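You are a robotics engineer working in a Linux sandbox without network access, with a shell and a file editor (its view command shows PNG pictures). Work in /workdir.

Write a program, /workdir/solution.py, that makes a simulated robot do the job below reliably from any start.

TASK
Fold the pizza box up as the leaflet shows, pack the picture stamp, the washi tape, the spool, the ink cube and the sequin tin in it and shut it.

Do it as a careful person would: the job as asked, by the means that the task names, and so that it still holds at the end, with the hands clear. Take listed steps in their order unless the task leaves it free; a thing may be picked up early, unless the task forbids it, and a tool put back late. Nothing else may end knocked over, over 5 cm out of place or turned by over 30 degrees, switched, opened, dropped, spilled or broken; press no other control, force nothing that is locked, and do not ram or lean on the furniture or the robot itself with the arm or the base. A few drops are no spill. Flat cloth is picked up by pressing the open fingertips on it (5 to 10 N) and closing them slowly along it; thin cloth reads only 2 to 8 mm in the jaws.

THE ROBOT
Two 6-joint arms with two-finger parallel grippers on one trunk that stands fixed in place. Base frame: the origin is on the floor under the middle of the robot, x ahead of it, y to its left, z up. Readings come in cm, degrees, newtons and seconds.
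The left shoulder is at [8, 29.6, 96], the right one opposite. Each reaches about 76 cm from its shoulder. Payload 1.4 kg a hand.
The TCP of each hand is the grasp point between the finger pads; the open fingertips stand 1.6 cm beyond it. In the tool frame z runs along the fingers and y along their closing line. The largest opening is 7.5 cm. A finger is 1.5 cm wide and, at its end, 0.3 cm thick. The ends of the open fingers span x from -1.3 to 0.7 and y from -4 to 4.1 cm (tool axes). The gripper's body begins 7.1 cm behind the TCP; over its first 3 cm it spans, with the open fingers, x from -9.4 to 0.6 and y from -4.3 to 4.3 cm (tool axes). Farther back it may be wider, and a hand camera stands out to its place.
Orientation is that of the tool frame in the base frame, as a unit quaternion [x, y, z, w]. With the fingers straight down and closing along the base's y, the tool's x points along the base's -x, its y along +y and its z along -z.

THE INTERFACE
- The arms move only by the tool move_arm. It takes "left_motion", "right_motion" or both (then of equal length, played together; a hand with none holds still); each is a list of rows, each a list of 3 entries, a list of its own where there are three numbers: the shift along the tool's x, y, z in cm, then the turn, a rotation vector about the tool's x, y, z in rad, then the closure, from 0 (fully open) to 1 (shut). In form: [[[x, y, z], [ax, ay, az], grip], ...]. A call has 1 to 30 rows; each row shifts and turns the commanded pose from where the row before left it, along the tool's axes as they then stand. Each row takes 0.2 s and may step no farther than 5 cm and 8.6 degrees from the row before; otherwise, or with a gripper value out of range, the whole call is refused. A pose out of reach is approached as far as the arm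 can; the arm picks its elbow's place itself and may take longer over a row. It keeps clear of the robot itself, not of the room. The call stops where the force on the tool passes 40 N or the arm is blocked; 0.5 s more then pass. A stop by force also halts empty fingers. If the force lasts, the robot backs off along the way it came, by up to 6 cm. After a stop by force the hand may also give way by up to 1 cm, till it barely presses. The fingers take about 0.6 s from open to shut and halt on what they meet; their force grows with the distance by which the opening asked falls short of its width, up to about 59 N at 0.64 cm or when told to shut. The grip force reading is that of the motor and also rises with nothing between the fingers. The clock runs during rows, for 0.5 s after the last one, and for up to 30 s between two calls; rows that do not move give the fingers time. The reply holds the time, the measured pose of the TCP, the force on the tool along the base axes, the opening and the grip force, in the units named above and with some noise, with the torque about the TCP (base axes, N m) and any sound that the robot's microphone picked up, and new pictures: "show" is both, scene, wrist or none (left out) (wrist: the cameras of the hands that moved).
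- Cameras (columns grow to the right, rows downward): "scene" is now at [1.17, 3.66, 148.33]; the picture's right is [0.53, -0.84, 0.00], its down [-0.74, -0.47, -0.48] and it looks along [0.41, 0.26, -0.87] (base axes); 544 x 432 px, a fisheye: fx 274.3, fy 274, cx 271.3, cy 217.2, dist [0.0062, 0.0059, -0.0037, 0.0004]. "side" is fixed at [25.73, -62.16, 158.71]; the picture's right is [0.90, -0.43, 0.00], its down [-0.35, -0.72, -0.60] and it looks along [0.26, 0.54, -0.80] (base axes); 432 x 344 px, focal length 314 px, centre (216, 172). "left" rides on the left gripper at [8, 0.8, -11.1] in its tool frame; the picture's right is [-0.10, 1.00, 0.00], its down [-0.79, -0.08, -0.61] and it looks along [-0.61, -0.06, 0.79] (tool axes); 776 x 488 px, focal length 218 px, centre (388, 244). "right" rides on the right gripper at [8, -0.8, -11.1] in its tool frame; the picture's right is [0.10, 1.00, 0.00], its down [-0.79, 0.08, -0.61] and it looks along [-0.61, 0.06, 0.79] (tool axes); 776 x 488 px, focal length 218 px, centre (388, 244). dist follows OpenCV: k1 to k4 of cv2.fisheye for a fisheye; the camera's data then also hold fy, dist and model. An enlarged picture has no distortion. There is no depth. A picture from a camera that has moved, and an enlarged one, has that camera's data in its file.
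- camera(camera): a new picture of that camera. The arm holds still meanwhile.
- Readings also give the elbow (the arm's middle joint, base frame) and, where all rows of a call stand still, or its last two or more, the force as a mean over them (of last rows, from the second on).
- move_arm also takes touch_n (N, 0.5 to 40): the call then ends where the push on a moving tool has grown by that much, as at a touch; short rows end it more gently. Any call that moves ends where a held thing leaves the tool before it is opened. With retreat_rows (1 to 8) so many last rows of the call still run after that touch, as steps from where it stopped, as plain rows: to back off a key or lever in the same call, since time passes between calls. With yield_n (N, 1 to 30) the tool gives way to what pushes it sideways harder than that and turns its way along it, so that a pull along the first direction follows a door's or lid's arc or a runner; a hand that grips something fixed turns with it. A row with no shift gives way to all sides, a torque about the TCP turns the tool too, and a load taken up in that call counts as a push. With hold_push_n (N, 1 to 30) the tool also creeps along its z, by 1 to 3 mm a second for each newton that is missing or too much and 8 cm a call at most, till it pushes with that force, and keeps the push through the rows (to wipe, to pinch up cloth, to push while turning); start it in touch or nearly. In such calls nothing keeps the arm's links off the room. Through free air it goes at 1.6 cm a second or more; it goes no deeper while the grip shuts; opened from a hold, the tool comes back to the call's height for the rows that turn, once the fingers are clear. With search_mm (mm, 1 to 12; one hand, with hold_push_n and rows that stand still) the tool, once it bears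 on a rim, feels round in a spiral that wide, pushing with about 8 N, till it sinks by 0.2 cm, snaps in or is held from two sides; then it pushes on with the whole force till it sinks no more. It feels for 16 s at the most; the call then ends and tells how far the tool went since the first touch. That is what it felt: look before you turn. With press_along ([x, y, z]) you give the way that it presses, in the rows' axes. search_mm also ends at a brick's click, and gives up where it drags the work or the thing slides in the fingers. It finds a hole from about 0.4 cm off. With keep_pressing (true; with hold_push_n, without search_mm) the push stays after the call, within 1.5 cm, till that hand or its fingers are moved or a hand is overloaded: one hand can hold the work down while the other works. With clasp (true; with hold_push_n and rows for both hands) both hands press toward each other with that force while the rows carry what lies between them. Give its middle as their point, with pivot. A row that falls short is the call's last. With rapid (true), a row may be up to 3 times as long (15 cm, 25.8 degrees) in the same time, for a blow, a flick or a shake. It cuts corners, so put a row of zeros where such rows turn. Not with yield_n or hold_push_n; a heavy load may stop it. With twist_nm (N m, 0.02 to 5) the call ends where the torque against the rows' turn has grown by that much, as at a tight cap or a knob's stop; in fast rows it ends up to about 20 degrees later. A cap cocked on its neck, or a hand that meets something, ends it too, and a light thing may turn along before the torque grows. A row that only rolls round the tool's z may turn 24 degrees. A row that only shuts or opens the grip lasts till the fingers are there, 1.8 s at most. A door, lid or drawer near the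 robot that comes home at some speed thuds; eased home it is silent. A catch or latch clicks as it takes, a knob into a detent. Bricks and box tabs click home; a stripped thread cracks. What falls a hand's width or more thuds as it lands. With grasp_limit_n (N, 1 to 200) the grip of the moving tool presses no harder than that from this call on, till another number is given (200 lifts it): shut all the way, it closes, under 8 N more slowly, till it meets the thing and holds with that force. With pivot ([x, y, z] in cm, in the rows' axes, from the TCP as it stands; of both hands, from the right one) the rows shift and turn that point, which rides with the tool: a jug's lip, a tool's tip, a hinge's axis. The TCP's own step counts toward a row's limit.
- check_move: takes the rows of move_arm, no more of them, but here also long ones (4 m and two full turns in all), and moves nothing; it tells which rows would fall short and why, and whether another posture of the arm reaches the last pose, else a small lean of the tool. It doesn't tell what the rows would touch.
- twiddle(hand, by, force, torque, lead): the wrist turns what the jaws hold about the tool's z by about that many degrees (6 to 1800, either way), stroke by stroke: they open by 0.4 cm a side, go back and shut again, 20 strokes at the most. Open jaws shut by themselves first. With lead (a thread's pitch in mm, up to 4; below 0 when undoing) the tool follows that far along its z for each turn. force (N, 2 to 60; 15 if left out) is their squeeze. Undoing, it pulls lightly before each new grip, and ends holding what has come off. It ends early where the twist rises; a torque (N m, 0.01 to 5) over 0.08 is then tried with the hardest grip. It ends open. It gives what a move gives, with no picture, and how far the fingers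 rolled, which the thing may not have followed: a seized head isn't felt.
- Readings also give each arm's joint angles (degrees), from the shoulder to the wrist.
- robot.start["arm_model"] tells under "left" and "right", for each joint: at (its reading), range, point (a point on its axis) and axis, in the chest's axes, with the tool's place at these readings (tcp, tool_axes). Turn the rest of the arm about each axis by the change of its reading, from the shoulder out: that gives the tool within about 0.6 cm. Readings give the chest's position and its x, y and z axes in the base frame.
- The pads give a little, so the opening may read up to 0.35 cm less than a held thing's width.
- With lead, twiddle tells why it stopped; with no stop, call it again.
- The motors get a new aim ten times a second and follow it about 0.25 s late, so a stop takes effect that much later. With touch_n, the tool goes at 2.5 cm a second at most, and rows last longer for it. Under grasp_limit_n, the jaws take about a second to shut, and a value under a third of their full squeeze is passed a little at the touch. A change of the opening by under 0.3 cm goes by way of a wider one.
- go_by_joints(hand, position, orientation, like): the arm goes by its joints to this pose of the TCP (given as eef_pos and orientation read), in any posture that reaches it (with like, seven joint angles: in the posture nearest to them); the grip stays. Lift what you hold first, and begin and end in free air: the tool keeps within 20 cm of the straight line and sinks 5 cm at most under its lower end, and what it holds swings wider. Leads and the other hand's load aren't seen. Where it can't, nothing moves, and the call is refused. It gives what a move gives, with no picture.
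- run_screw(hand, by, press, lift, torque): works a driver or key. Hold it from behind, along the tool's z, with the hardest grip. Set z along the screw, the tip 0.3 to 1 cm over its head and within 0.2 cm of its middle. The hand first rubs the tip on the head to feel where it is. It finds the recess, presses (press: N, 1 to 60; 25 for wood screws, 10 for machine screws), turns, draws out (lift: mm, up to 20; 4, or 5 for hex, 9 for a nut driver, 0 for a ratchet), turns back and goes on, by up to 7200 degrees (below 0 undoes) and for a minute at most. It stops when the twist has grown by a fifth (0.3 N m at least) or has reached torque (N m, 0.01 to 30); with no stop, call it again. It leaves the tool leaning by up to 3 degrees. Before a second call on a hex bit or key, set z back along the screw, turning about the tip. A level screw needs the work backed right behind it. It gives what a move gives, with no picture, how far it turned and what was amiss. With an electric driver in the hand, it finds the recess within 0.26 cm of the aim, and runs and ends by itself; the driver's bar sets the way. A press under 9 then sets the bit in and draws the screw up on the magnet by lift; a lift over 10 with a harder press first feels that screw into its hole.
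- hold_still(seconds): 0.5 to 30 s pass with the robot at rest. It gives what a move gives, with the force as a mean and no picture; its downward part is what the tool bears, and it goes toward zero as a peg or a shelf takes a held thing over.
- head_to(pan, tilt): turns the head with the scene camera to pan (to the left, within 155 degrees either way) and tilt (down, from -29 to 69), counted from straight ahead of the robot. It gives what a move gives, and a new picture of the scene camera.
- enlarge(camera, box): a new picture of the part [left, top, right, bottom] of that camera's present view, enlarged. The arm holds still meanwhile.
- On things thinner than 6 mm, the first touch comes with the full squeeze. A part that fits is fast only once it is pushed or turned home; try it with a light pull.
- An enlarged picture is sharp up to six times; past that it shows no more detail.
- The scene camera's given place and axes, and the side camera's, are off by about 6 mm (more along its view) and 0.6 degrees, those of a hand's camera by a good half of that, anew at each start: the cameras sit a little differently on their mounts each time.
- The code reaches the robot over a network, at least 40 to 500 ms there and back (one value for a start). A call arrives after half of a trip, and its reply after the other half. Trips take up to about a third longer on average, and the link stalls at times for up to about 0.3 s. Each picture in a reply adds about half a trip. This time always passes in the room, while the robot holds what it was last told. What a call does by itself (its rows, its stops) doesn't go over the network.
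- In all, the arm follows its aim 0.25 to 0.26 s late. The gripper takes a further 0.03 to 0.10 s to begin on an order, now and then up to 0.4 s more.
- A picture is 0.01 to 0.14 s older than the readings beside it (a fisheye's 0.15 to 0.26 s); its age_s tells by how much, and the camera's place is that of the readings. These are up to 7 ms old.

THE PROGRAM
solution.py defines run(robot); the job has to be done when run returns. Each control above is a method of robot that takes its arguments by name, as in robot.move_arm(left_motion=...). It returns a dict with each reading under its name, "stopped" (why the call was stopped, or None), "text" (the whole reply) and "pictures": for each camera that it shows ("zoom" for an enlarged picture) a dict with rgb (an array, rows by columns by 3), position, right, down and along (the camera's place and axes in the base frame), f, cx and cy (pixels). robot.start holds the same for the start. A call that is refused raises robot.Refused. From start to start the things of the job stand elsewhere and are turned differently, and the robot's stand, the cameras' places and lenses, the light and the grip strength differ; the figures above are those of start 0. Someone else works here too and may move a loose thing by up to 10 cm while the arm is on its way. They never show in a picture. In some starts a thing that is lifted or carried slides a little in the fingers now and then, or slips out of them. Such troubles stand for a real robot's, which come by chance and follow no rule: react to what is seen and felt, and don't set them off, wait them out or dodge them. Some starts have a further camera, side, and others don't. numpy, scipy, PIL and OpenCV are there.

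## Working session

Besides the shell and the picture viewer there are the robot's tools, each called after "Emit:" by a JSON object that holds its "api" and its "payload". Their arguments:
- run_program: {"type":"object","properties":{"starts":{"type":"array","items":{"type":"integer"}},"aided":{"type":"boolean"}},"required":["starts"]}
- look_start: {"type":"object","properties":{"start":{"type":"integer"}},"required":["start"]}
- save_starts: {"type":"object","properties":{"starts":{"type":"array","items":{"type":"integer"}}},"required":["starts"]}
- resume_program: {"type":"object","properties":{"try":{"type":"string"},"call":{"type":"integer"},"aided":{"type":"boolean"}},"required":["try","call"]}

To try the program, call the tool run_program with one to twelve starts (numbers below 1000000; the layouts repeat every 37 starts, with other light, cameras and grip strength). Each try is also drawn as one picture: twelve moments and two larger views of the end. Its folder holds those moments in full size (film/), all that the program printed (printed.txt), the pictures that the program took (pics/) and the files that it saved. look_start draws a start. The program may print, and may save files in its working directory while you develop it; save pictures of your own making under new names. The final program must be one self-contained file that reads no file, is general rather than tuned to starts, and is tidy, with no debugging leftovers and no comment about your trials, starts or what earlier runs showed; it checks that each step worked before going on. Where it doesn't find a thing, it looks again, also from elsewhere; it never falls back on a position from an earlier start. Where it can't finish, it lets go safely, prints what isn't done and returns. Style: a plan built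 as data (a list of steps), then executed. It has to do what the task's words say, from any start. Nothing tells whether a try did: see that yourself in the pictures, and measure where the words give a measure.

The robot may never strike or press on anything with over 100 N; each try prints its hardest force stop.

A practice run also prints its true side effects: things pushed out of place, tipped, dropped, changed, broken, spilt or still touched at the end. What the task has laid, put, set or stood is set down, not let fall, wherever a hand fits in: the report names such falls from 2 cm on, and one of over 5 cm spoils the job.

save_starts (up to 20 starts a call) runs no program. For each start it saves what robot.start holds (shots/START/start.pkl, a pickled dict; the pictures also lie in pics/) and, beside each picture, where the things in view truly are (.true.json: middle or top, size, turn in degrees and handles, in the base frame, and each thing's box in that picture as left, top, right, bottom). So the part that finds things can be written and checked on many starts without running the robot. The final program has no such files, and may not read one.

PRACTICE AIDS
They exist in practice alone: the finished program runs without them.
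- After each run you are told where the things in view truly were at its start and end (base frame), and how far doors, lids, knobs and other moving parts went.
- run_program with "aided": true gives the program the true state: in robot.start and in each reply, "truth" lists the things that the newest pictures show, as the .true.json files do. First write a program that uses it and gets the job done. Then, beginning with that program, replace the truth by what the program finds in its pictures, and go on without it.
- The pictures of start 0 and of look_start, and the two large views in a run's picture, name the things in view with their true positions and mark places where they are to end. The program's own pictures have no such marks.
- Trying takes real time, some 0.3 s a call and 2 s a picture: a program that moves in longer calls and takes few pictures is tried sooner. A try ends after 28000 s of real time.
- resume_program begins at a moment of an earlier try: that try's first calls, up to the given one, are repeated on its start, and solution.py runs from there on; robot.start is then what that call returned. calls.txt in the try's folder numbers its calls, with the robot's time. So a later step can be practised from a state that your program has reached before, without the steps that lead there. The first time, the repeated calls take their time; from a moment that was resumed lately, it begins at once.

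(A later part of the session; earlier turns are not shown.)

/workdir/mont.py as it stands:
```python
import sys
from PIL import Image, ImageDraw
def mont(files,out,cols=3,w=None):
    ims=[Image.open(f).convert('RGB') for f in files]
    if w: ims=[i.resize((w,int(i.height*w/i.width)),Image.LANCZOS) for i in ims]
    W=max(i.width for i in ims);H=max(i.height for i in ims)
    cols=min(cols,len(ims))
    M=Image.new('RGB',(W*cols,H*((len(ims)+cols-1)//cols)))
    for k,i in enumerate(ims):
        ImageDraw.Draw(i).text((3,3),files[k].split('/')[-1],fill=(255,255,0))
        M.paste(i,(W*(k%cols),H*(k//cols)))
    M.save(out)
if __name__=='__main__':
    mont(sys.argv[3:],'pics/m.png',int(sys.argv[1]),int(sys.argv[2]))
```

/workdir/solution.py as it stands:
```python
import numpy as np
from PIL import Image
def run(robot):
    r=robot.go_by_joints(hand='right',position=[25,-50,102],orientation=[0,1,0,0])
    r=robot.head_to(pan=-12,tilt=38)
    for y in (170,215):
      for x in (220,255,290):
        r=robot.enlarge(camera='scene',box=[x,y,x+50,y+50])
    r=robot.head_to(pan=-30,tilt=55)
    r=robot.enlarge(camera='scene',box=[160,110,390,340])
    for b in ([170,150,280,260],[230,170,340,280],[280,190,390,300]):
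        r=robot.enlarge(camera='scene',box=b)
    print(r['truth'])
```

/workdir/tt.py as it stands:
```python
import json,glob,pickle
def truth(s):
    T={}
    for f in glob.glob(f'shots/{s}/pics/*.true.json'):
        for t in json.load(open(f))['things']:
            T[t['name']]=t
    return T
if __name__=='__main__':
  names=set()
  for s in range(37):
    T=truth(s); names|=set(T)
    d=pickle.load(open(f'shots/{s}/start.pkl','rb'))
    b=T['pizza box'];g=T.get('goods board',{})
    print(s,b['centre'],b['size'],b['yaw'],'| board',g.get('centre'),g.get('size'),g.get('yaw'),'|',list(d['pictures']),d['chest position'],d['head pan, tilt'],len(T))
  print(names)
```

View /workdir/pics/m.png

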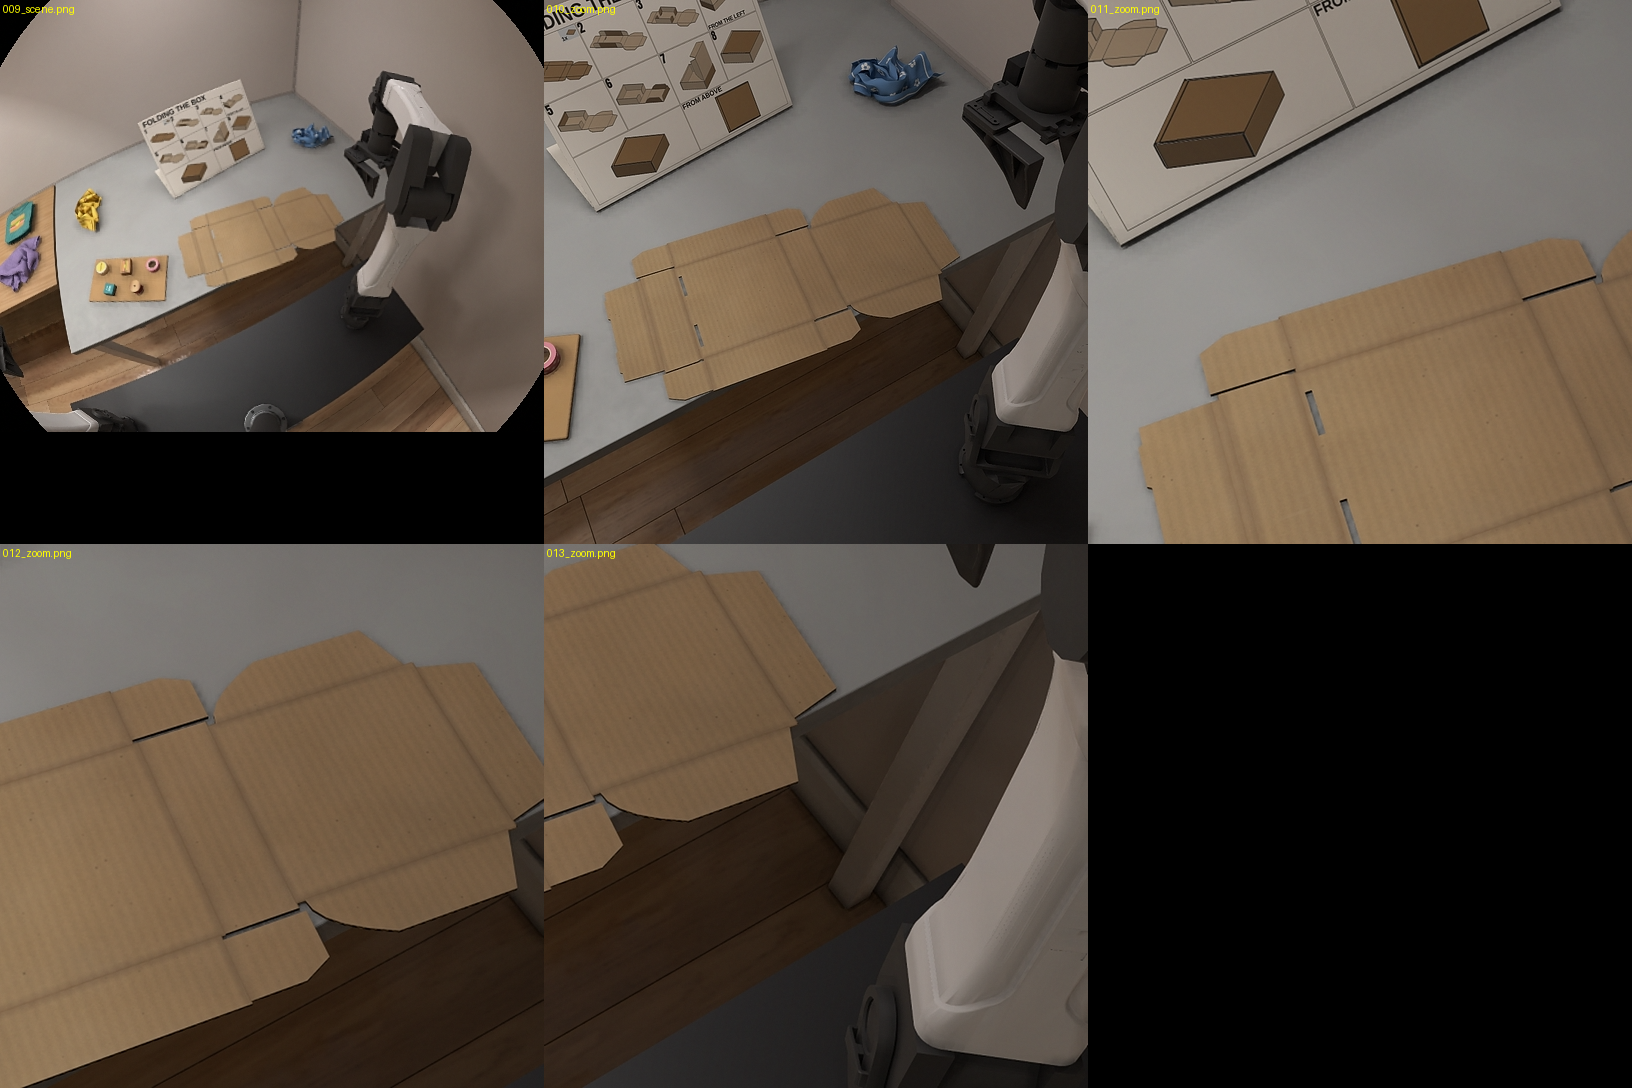

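```bash
cd /workdir
cat > kin.py <<'E'
import numpy as np, pickle
from scipy.spatial.transform import Rotation as Rot
def rot(axis,deg):
    a=np.asarray(axis,float); a=a/np.linalg.norm(a); t=np.radians(deg)
    K=np.array([[0,-a[2],a[1]],[a[2],0,-a[0]],[-a[1],a[0],0]])
    return np.eye(3)+np.sin(t)*K+(1-np.cos(t))*K@K
class Kin:
    def __init__(s,m,chest=(0,0,96)):
        idx=[0,1,3,4,5,6]
        s.at=np.array(m['at'])[idx]; s.rng=np.array(m['range'])[idx]
        s.pt=np.array(m['point'])[idx]+chest; s.ax=np.array(m['axis'])[idx]
        s.tcp=np.array(m['tcp'])+chest; s.R=Rot.from_matrix(np.array(m['tool_axes']).T).as_matrix()
    def fk(s,q):
        R=np.eye(3);t=np.zeros(3);P=[];A=[]
        for i in range(6):
            p=R@s.pt[i]+t;a=R@s.ax[i];P.append(p);A.append(a)
            Q=rot(a,q[i]-s.at[i]); R=Q@R; t=Q@(t-p)+p
        return R@s.tcp+t,R@s.R,np.array(P),np.array(A)
    def ik(s,p,R,q0=None,n=40):
        q=np.array(s.at if q0 is None else q0,float)
        for _ in range(n):
            pp,RR,P,A=s.fk(q)
            e=np.r_[p-pp,20*Rot.from_matrix(R@RR.T).as_rotvec()]
            if np.linalg.norm(e)<.02: break
            J=np.vstack([np.cross(A,pp-P).T,20*A.T])
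            d=np.degrees(np.linalg.solve(J.T@J+1*np.eye(6),J.T@e))
            d*=min(1,30/np.abs(d).max())
            q=np.clip(q+d,s.rng[:,0],s.rng[:,1])
        return q,np.linalg.norm(e)
d=pickle.load(open('/workdir/shots/0/start.pkl','rb'))
K={h:Kin(d['arm_model'][h]) for h in ('left','right')}
DOWN=np.diag([-1.,1,-1])
if __name__=='__main__':
    np.set_printoptions(precision=1,suppress=True,linewidth=150)
    for s in (3,9):
        e=pickle.load(open(f'shots/{s}/start.pkl','rb'))
        for h in K:
            q=np.array(e[h+'_joint angles'])[[0,1,3,4,5,6]]
            print(K[h].fk(q)[0],e[h+'_eef_pos'])
    print(K['right'].fk([0,0,90,0,90,0]))
    for z in (75.6,80,90,100):
      for x in (20,30,40,50,55,60,65,70,75):
        ok=[t for t in range(-60,91,5) if K['right'].ik(np.array([x,-30,z]),rot([0,1,0],-t)@DOWN,[0,30,80,50,90,0])[1]<.1]
        print(z,x,ok[:1],ok[-1:])
E
python3 kin.py
```

```text
[33.1 35.7 98.4] [33.14, 35.74, 98.36]
[27.2  1.8 95.3] [27.23, 1.84, 95.29]
[ 22.9  49.3 100.1] [22.91, 49.32, 100.12]
[26.8 -5.7 99.3] [26.82, -5.65, 99.3]
(array([ 56.5, -30. , 124. ]), array([[ 0.,  0.,  1.],
       [ 0.,  1., -0.],
       [-1.,  0.,  0.]]), array([[  6. , -30. ,  91.9],
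       [  8. , -30. ,  96. ],
       [  8. , -30. , 122.4],
       [ 32.5, -30. , 128.4],
       [ 39.9, -30. , 132.4],
       [ 43.4, -30. , 128.4]]), array([[ 0.,  0.,  1.],
       [ 0.,  1.,  0.],
       [ 0.,  1.,  0.],
       [ 0.,  1., -0.],
       [ 0., -0., -1.],
       [ 1., -0.,  0.]]))
75.6 20 [-60] [20]
75.6 30 [-50] [40]
75.6 40 [-30] [60]
75.6 50 [-10] [70]
75.6 55 [0] [75]
75.6 60 [15] [80]
75.6 65 [25] [90]
75.6 70 [40] [90]
75.6 75 [50] [90]
80 20 [-60] [25]
80 30 [-50] [45]
80 40 [-30] [65]
80 50 [-10] [75]
80 55 [5] [80]
80 60 [15] [85]
80 65 [25] [90]
80 70 [40] [90]
80 75 [50] [90]
90 20 [-50] [50]
90 30 [-30] [60]
90 40 [-15] [80]
90 50 [0] [85]
90 55 [10] [90]
90 60 [20] [90]
90 65 [30] [90]
90 70 [45] [90]
90 75 [55] [90]
100 20 [-5] [65]
100 30 [-5] [90]
100 40 [0] [90]
100 50 [15] [90]
100 55 [20] [90]
100 60 [30] [90]
100 65 [40] [90]
100 70 [50] [90]
100 75 [65] [90]
```

```bash
cd /workdir; cat > vis.py <<'E'
import numpy as np, cv2
def project(pic,P):
    P=np.asarray(P,float)-pic['position']
    x=P@np.asarray(pic['right']);y=P@np.asarray(pic['down']);z=P@np.asarray(pic['along'])
    if pic.get('model')=='fisheye':
        r=np.hypot(x,y)+1e-9;t=np.arctan2(r,z);k=pic['dist']
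        s=t*(1+k[0]*t**2+k[1]*t**4+k[2]*t**6+k[3]*t**8)/r
        return np.stack([pic['cx']+pic['f']*x*s,pic['cy']+pic['fy']*y*s],-1)
    z=np.maximum(z,1e-3)
    return np.stack([pic['cx']+pic['f']*x/z,pic['cy']+pic['f']*y/z],-1)
def top(pic,z=74,xr=(0,95),yr=(-75,65),s=3):
    X,Y=np.meshgrid(np.arange(xr[1],xr[0],-1/s),np.arange(yr[1],yr[0],-1/s),indexing='ij')
    uv=project(pic,np.stack([X,Y,0*X+z],-1)).astype(np.float32)
    return cv2.remap(pic['rgb'],uv[...,0],uv[...,1],cv2.INTER_LINEAR)
def load(f):
    import json
    from PIL import Image
    p=json.load(open(f[:-4]+'.json')); p={k:(np.array(v) if isinstance(v,list) else v) for k,v in p.items()}
    p['rgb']=np.array(Image.open(f).convert('RGB')); return p
E
python3 - <<'E'
from vis import *
import pickle
from PIL import Image
ims=[]
for s in range(37):
    d=pickle.load(open(f'shots/{s}/start.pkl','rb'))
    a=top(d['pictures']['side'],s=2);b=top(d['pictures']['scene'],s=2)
    im=np.where((a.sum(-1)>180)[...,None],a,b).copy()
    for y in (30,-30):
        cv2.circle(im,(int((65-y)*2),int((95-6)*2)),2*50,(0,255,0),1)
    cv2.putText(im,str(s),(5,20),0,.7,(255,0,0),2)
    ims.append(im)
ims+=[ims[0]*0]*5
Image.fromarray(np.vstack([np.hstack(ims[i:i+6]) for i in range(0,42,6)])).save('pics/m.png')
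E
```

```text
(no output)
```

View /workdir/pics/m.png

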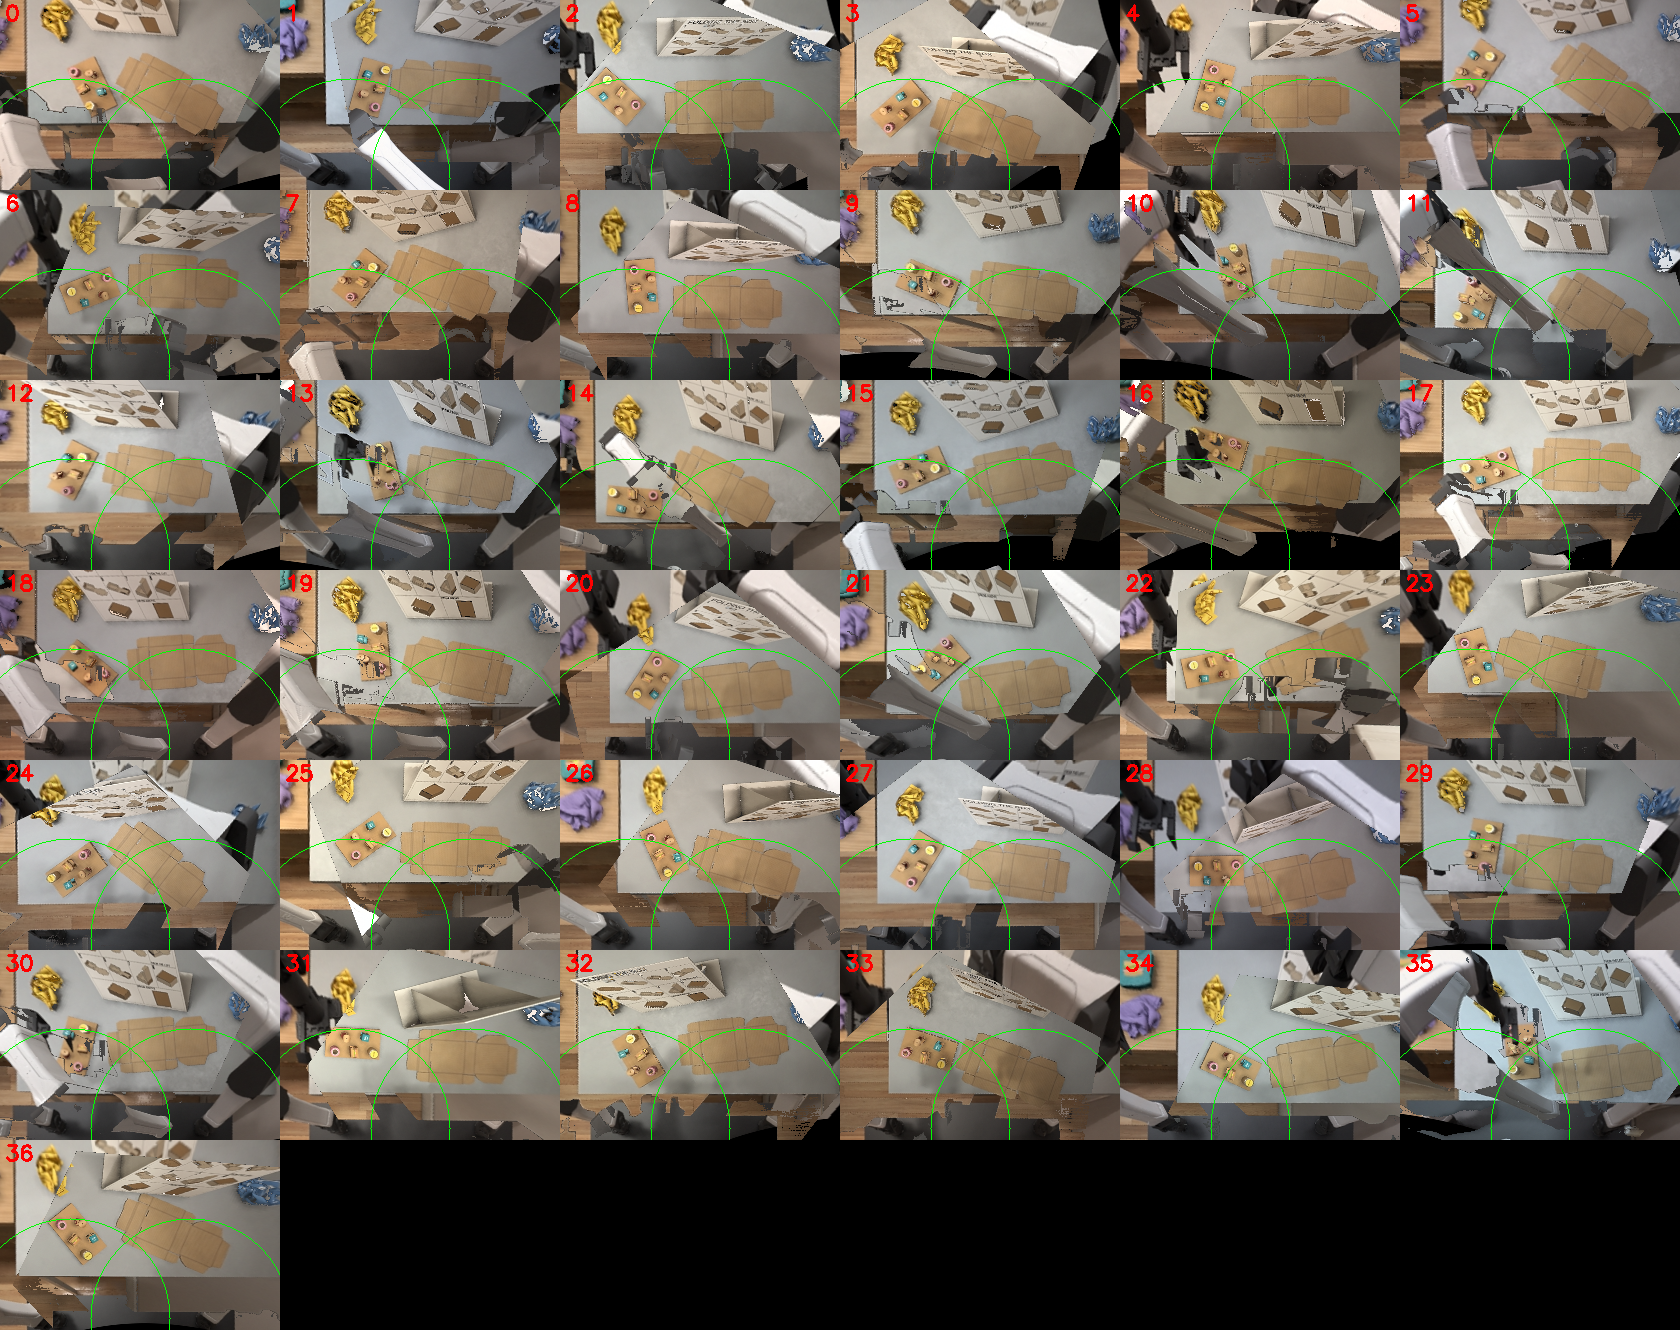

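```bash
cd /workdir; cat > lib0.py <<'E'
import numpy as np, pickle, time
from PIL import Image
from scipy.spatial.transform import Rotation as Rot
np.set_printoptions(precision=2,suppress=True,linewidth=170)
def rot(axis,deg):
    a=np.asarray(axis,float); return Rot.from_rotvec(a/np.linalg.norm(a)*np.radians(deg)).as_matrix()
DOWN=np.diag([-1.,1,-1])
X,Y,Z=np.eye(3)
def project(pic,P):
    P=np.asarray(P,float)-pic['position']
    x=P@np.asarray(pic['right']);y=P@np.asarray(pic['down']);z=P@np.asarray(pic['along'])
    if pic.get('model')=='fisheye':
        r=np.hypot(x,y)+1e-9;t=np.arctan2(r,z);k=pic['dist']
        s=t*(1+k[0]*t**2+k[1]*t**4+k[2]*t**6+k[3]*t**8)/r
        return np.stack([pic['cx']+pic['f']*x*s,pic['cy']+pic['fy']*y*s],-1)
    z=np.maximum(z,1e-3)
    return np.stack([pic['cx']+pic['f']*x/z,pic['cy']+pic['f']*y/z],-1)
class Bot:
    def __init__(s,robot):
        s.robot=robot; s.r=robot.start; s.pics=dict(robot.start['pictures'])
        s.cmd={h:list(s.meas(h))+[1-s.r[h+'_width']/7.5] for h in ('left','right')}
    def meas(s,h): return np.array(s.r[h+'_eef_pos']),Rot.from_quat(s.r[h+'_orientation']).as_matrix()
    def move(s,step=3,turn=8,**kw):
        ways={h:kw.pop(h) for h in ('left','right') if h in kw}
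        rows={h:[] for h in ways}
        for k in range(len(next(iter(ways.values())))):
            n=1
            for h in ways:
                p,R,g=ways[h][k];p0,R0,g0=s.cmd[h]
                n=max(n,int(np.ceil(np.linalg.norm(p-p0)/step)),int(np.ceil(np.degrees(Rot.from_matrix(R0.T@R).magnitude())/turn)))
            for h in ways:
                p,R,g=ways[h][k];p0,R0,g0=s.cmd[h];v=Rot.from_matrix(R0.T@R).as_rotvec()/n
                for i in range(n):
                    Ri=R0@Rot.from_rotvec(v*i).as_matrix()
                    rows[h].append([(Ri.T@(p-p0)/n).tolist(),v.tolist(),float(np.clip(g0+(g-g0)*(i+1)/n,0,1))])
                s.cmd[h]=[np.array(p,float),R,g]
        N=len(next(iter(rows.values())))
        for i in range(0,N,30):
            s.r=s.robot.move_arm(**{h+'_motion':rows[h][i:i+30] for h in rows},**kw)
            if s.r['stopped']: print('STOP',s.r['stopped']);break
        return s.r
    def rep(s,h,tag=''):
        p,R=s.meas(h)
        print(tag,h,s.r['clock'],'p',p,'err',p-s.cmd[h][0],np.degrees(Rot.from_matrix(R@s.cmd[h][1].T).as_rotvec()).round(1),'F',s.r[h+'_contact_force'],'w',s.r[h+'_width'])
    def cam(s,c):
        s.r=r=s.robot.camera(camera=c); s.pics.update(r['pictures']); return r['pictures'][c]
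    def zoom(s,c,P,half):
        if c not in s.pics: s.cam(c)
        u,v=project(s.pics[c],P); k=half*s.pics[c]['f']/np.linalg.norm(P-s.pics[c]['position'])
        r=s.robot.enlarge(camera=c,box=[int(u-k),int(v-k),int(u+k),int(v+k)]); s.z=r
        return r['pictures']['zoom']
E
cat > e.py <<'E'
def run(robot):
    b=Bot(robot);t=time.time()
    A=np.array
    for i in range(4):
        b.move(right=[(b.cmd['right'][0]+A([3,-1,-2]),DOWN,0)]);b.rep('right')
    for i in range(3):
        b.move(right=[(b.cmd['right'][0],DOWN,0)]);b.rep('right')
    for i in range(6):
        b.move(right=[(b.cmd['right'][0]+A([-.3,.3,.3]),DOWN,0)]);b.rep('right')
    print(b.r['text'],list(b.r),time.time()-t)
    r=robot.head_to(pan=-15,tilt=50);b.pics.update(r['pictures'])
    P=A([50,-12,105.]);v=P-b.pics['scene']['position'];v/=np.linalg.norm(v)
    y=np.cross(Z,v);y/=np.linalg.norm(y)
    z=np.cross(v,y)
    R=np.c_[v,y,z]
    for RR,g in ((R,0),(R,1),(R@rot(Z,90),1),(R@rot(Z,-90),0)):
        b.move(right=[(P,RR,g)]*4);b.rep('right')
        b.zoom('scene',P-RR[:,2]*8,14)
        b.zoom('scene',P-RR[:,2]*2,6)
        pickle.dump(b.meas('right'),open(f'pose{b.r["clock"]}.pkl','wb'))
        r=robot.camera(camera='right')
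    print(list(r),time.time()-t)
E
cat lib0.py e.py > solution.py
```

```text
(no output)
```

Emit:
{"api": "run_program", "payload": {"starts": [8]}}

```text
start 8: the program ran to its end; ended at 26 s after 30 calls; force stops 0; side effects: none; picture: runs/005_start8/film.png
truly, at the start (base frame, cm): pizza box middle [39.3, -10.4, 74.1], turned 179.0 degrees; picture stamp middle [46.9, 28.5, 75.9], turned -79.0 degrees; pizza box inside top [39.3, -10.6, 74.3], turned 179.0 degrees; washi tape middle [56.1, 29.5, 75.7], turned -85.0 degrees; spool middle [52.2, 21.7, 76.3], turned -85.0 degrees; ink cube middle [42.6, 20.6, 75.8], turned -94.0 degrees; sequin tin middle [37.8, 27.6, 75.9], turned -85.0 degrees; pizza box right side middle [28.6, -10.2, 74.1], turned to -0.0 degrees (shut 90.0, open 0.0); pizza box right front ear middle [28.9, 1.1, 74.1], turned to -0.0 degrees (shut 90.0, open 0.0); pizza box front wall middle [39.6, 0.8, 74.1], turned to -0.0 degrees (shut 90.0, open 0.0); pizza box wall top middle [39.6, 3.7, 74.1], turned to -0.0 degrees (shut 90.0, open 0.0); pizza box right back ear middle [28.4, -21.4, 74.1], turned to 0.0 degrees (shut 90.0, open 0.0); pizza box inner wall middle [39.7, 6.6, 74.1], turned to -0.0 degrees (shut 90.0, open 0.0); pizza box back wall middle [39.1, -21.6, 74.1], turned to -0.0 degrees (shut 90.0, open 0.0); pizza box left side middle [50.0, -10.6, 74.1], turned to -0.0 degrees (shut 90.0, open 0.0); pizza box left front ear middle [50.3, 0.6, 74.1], turned to -0.0 degrees (shut 90.0, open 0.0)
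truly, at the end (base frame, cm): pizza box middle [39.3, -10.4, 74.1], turned 179.0 degrees; picture stamp middle [46.9, 28.5, 75.9], turned -79.0 degrees; pizza box inside top [39.3, -10.6, 74.3], turned 179.0 degrees; washi tape middle [56.1, 29.5, 75.7], turned -85.0 degrees; spool middle [52.2, 21.7, 76.3], turned -85.0 degrees; ink cube middle [42.6, 20.6, 75.8], turned -94.0 degrees; sequin tin middle [37.8, 27.6, 75.9], turned -85.0 degrees; pizza box left side middle [50.0, -10.6, 74.1], turned to -0.0 degrees (shut 90.0, open 0.0); pizza box leaflet middle [69.5, -9.8, 87.3], turned -93.0 degrees; pizza box left back ear middle [49.8, -21.8, 74.1], turned to 0.0 degrees (shut 90.0, open 0.0); pizza box left front ear middle [50.3, 0.6, 74.1], turned to -0.0 degrees (shut 90.0, open 0.0); pizza box back wall middle [39.1, -21.6, 74.1], turned to -0.0 degrees (shut 90.0, open 0.0); pizza box front wall middle [39.6, 0.8, 74.1], turned to -0.0 degrees (shut 90.0, open 0.0); pizza box wall top middle [39.6, 3.7, 74.1], turned to -0.0 degrees (shut 90.0, open 0.0); pizza box right side middle [28.6, -10.2, 74.1], turned to -0.0 degrees (shut 90.0, open 0.0); pizza box inner wall middle [39.7, 6.6, 74.1], turned to -0.0 degrees (shut 90.0, open 0.0)
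truly, parts that move: pizza box right side turns from 90 (shut) to 0 (open) degrees: -0 at the start, -0 to -0 on the way, -0 at the end; pizza box right front ear turns from 90 (shut) to 0 (open) degrees: -0 at the start, -0 to -0 on the way, -0 at the end; pizza box front wall turns from 90 (shut) to 0 (open) degrees: -0 at the start, -0 to -0 on the way, -0 at the end; pizza box wall top turns from 90 (shut) to 0 (open) degrees: -0 at the start, -0 to -0 on the way, -0 at the end; pizza box right back ear turns from 90 (shut) to 0 (open) degrees: 0 at the start, 0 to 0 on the way, 0 at the end; pizza box inner wall turns from 90 (shut) to 0 (open) degrees: -0 at the start, -0 to -0 on the way, -0 at the end; pizza box back wall turns from 90 (shut) to 0 (open) degrees: -0 at the start, -0 to -0 on the way, -0 at the end; pizza box left side turns from 90 (shut) to 0 (open) degrees: -0 at the start, -0 to -0 on the way, -0 at the end
0.    0.07] [-0.1 -0.3  0. ] F [-4.5, -1.0, -1.0] w 7.53
 right 6.6 p [ 44.52 -11.35  87.36] err [-0.1   0.    0.07] [-0.1 -0.3  0. ] F [-3.4, -1.3, -0.8] w 7.53
 right 7.4 p [ 44.43 -11.05  87.44] err [ 0.11 -0.   -0.15] [-0.1 -0.3  0.2] F [-2.1, -1.7, -0.8] w 7.53
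 right 8.2 p [ 44.16 -10.73  87.8 ] err [ 0.14  0.02 -0.09] [-0.1 -0.3  0.3] F [5.1, 1.4, -0.1] w 7.53
 right 9.1 p [ 43.83 -10.58  88.14] err [ 0.11 -0.13 -0.05] [-0.1 -0.3  0.3] F [6.3, 2.3, -0.3] w 7.53
 right 9.9 p [ 43.46 -10.35  88.51] err [ 0.04 -0.2   0.02] [-0.1 -0.3  0.3] F [7.4, 3.4, 0.3] w 7.53
 right 10.8 p [ 43.09 -10.    88.68] err [-0.03 -0.15 -0.11] [-0.1 -0.2  0.3] F [5.3, 2.6, -0.1] w 7.53
 right 11.6 p [42.78 -9.74 88.99] err [-0.04 -0.19 -0.1 ] [-0.1 -0.2  0.3] F [10.6, 3.8, 0.6] w 7.53
clock: 11.6
left_eef_pos: [25.93, 58.75, 95.34]
left_orientation: [-0.002, 1.0, 0.004, -0.001]
left_contact_force: [0.2, 0.2, 0.8]
left_moment: [0.0, 0.05, -0.01]
left_width: 7.52
left_grasp_force: 0.1
left_joint angles: [-49.6, 23.0, 0.0, 82.9, 73.8, 90.4, -49.5]
left_elbow: [14.22, 39.19, 120.05]
right_eef_pos: [42.78, -9.74, 88.99]
right_orientation: [-0.003, 1.0, -0.001, 0.002]
right_contact_force: [10.6, 3.8, 0.6]
right_moment: [-0.05, -0.03, 0.06]
right_width: 7.53
right_grasp_force: 0.0
right_joint angles: [26.3, 45.0, 0.0, 62.5, 72.3, 90.2, 26.0]
right_elbow: [24.32, -21.03, 114.69]
right joints allow a turn about the tool's z of: [90.0, -150.0]
chest position: [0.0, 0.01, 96.01]
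chest axes: [[1.0, 0.0, 0.0], [0.0, 1.0, 0.0], [0.0, 0.0, 1.0]]
head pan, tilt: [7.7, 63.3] ['stopped', 'text', 'clock', 'left_eef_pos', 'left_orientation', 'left_contact_force', 'left_moment', 'left_width', 'left_grasp_force', 'left_joint angles', 'left_elbow', 'right_eef_pos', 'right_orientation', 'right_contact_force', 'right_moment', 'right_width', 'right_grasp_force', 'right_joint angles', 'right_elbow', "right joints allow a turn about the tool's z of", 'chest position', 'chest axes', 'head pan, tilt', 'pictures'] 10.393705368041992
 right 16.5 p [ 48.19 -11.57 101.12] err [-1.81  0.43 -3.88] [ 3.8 34.7  1.6] F [-0.1, 0.2, 4.0] w 7.53
 right 19.0 p [ 48.17 -11.47 101.11] err [-1.83  0.53 -3.89] [ 3.6 34.8  1.6] F [0.8, 1.5, -0.1] w 0.0
 right 21.4 p [ 48.3  -11.44 101.32] err [-1.7   0.56 -3.68] [-42.5  40.7 -24.9] F [-0.8, -0.9, 1.9] w 0.0
 right 25.6 p [ 48.46 -11.46 101.53] err [-1.54  0.54 -3.47] [19.8 32.8 10.6] F [0.2, -1.4, -0.1] w 4.94
['stopped', 'text', 'taken', 'pictures'] 33.19995856285095
```

```bash
cd /workdir; head -8 runs/005_start8/printed.txt; python3 mont.py 3 0 runs/005_start8/pics/0{16,17,18,20,21,22}*.png
```

```text
 right 1.0 p [35.3  -8.49 93.48] err [-0.32 -0.14  0.19] [ 0.  -0.1  0. ] F [-5.9, -3.2, -0.7] w 7.53
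 right 2.0 p [38.63 -9.56 91.59] err [ 0.01 -0.21  0.3 ] [-0.1 -0.1  0. ] F [-6.3, -2.0, -1.5] w 7.53
 right 3.1 p [ 41.54 -10.5   89.61] err [-0.08 -0.15  0.32] [-0.1 -0.2  0.1] F [-8.8, -4.9, -0.6] w 7.53
 right 4.1 p [ 44.5  -11.35  87.35] err [-0.12  0.    0.06] [-0.1 -0.2  0. ] F [-7.9, -3.4, -0.2] w 7.53
 right 4.9 p [ 44.52 -11.35  87.36] err [-0.1   0.    0.07] [-0.1 -0.3  0. ] F [-4.5, -1.1, -0.6] w 7.53
 right 5.7 p [ 44.52 -11.35  87.36] err [-0.1   0.    0.07] [-0.1 -0.3  0. ] F [-4.5, -1.0, -1.0] w 7.53
 right 6.6 p [ 44.52 -11.35  87.36] err [-0.1   0.    0.07] [-0.1 -0.3  0. ] F [-3.4, -1.3, -0.8] w 7.53
 right 7.4 p [ 44.43 -11.05  87.44] err [ 0.11 -0.   -0.15] [-0.1 -0.3  0.2] F [-2.1, -1.7, -0.8] w 7.53Traceback (most recent call last):
  File "/workdir/mont.py", line 14, in <module>
    mont(sys.argv[3:],'pics/m.png',int(sys.argv[1]),int(sys.argv[2]))
    ~~~~^^^^^^^^^^^^^^^^^^^^^^^^^^^^^^^^^^^^^^^^^^^^^^^^^^^^^^^^^^^^^
  File "/workdir/mont.py", line 4, in mont
    ims=[Image.open(f).convert('RGB') for f in files]
         ~~~~~~~~~~^^^
    fp = builtins.open(filename, "rb")
FileNotFoundError: [Errno 2] No such file or directory: 'runs/005_start8/pics/017*.png'
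```

View /workdir/pics/m.png

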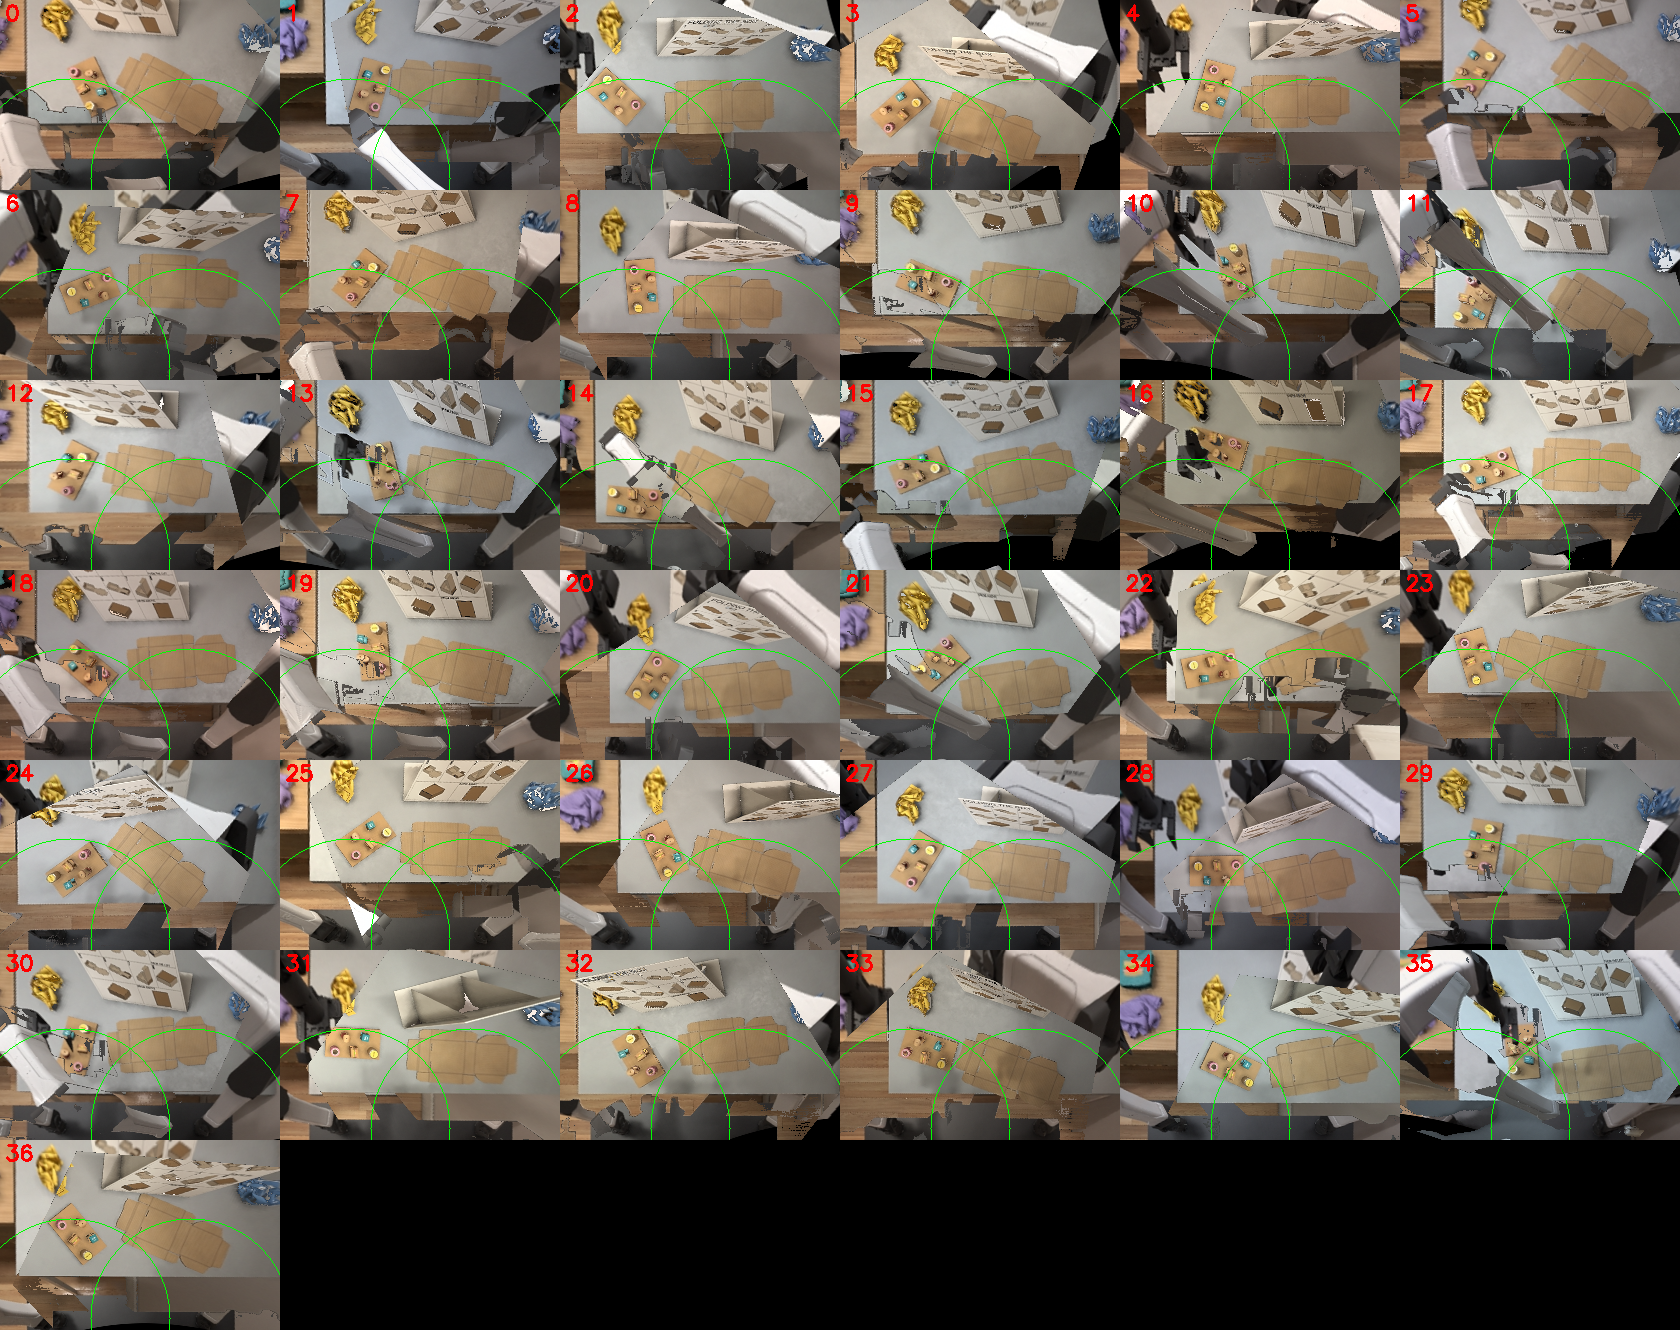

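```bash
cd /workdir; python3 mont.py 4 400 runs/005_start8/pics/*zoom.png
```

```text
(no output)
```

View /workdir/pics/m.png

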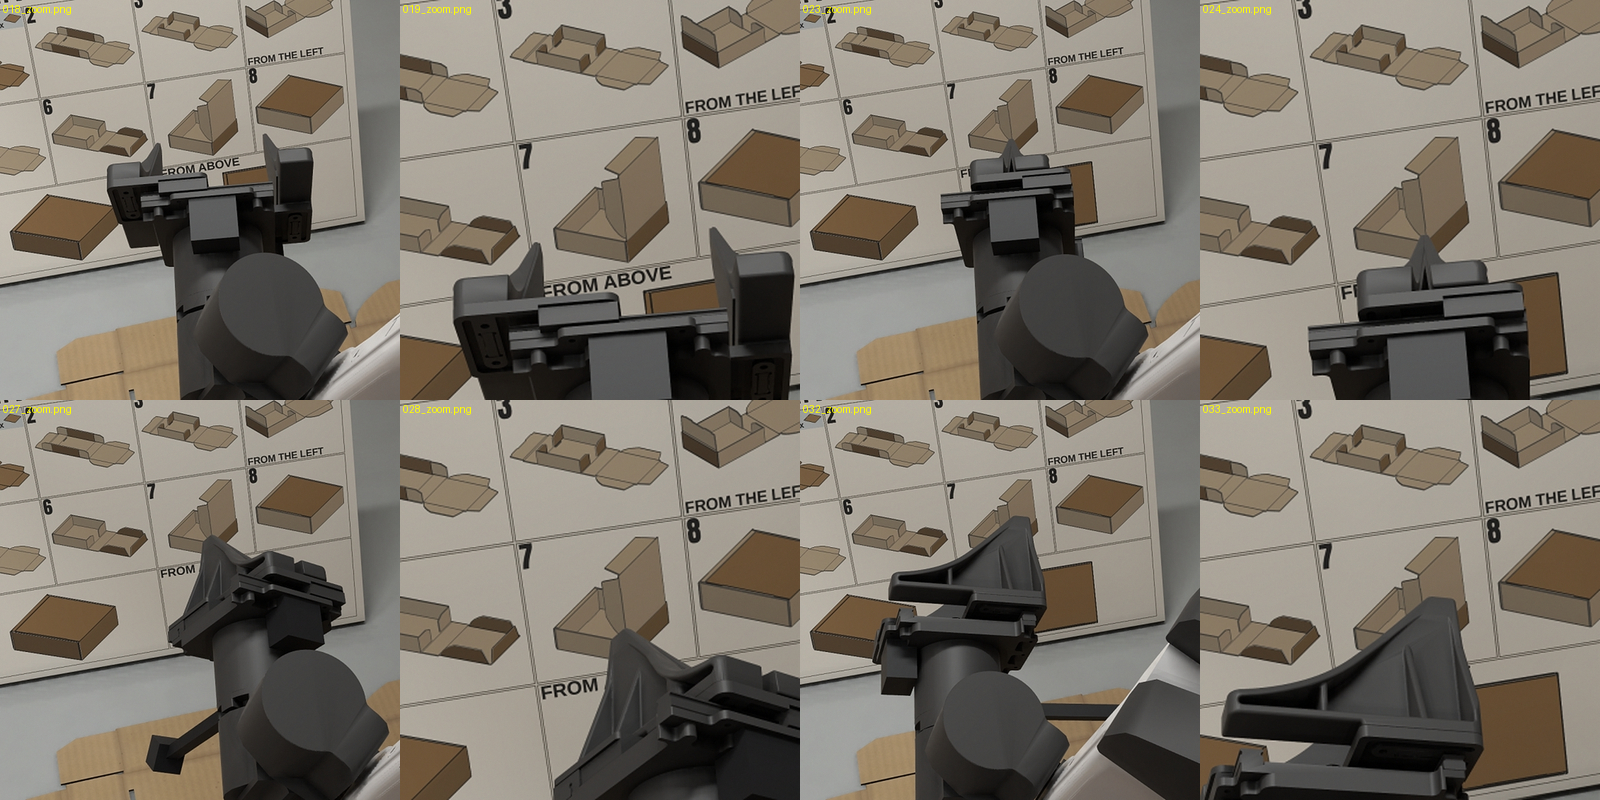

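```bash
cd /workdir; cat >> lib0.py <<'E'
A=np.array
BASE={'left':A([6,30.]),'right':A([6,-30.])}
def ori(yaw,tilt=0,az=None):
    az=yaw if az is None else az
    d=A([np.cos(np.radians(az)),np.sin(np.radians(az)),0])
    return rot(np.cross(d,Z),tilt)@rot(Z,yaw)@DOWN
def tip(p,R,g=1,off=(0,0,1.6)): return (A(p,float)-R@A(off),R,g)
def tr(r,keys=None):
    o=[]
    for t in r.get('truth',[]):
        n=t['name'].replace('pizza box','').strip()
        if 'now' in t and abs(t['now'])>.5: o.append(f"{n} {t['now']:.0f}")
        if n=='': o.append(f"box {t['centre']} {t['yaw']} t{t['tilt']}")
    return '; '.join(o)
E
cat > e.py <<'E'
def run(robot):
    b=Bot(robot);t=time.time()
    r=robot.head_to(pan=-15,tilt=62);b.pics.update(r['pictures'])
    L=ori(-60,25,-50);R=ori(90)
    b.move(left=[tip([30,30,95],ori(-20)),tip([44,-4,82],L)],right=[tip([25,-14,90],R),tip([25,-15,77],R)])
    b.move(left=[tip([44,-4,76],L)]);b.rep('left')
    for z in np.arange(75.4,73,-.3):
        b.move(left=[tip([44,-4,z],L)]*3);b.rep('left',round(z,1))
        if b.r['left_contact_force'][2]>14:break
    for z in np.arange(75.4,73,-.2):
        b.move(right=[tip([25,-15,z],R)]*3);b.rep('right',round(z,1))
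        if b.r['right_contact_force'][2]>5:break
    C=A([31,-12,76])
    b.zoom('side',C,12);b.cam('right')
    for x in np.arange(25.3,27.2,.3):
        b.move(right=[tip([x,-15,z],R)]*3);b.rep('right',round(x,1));print(tr(b.r))
        if b.r['right_contact_force'][0]<-18:break
    b.zoom('side',C,12);print(tr(b.z))
    for a in (10,20,30,45,60):
        b.move(right=[tip([x+5.1*(1-np.cos(np.radians(a)))+a*.005,-15,z+4.8*np.sin(np.radians(a))],R)],step=.3);b.rep('right',a);print(tr(b.r))
        b.zoom('side',C,12);print(tr(b.z))
E
cat lib0.py e.py > solution.py
```

```text
(no output)
```

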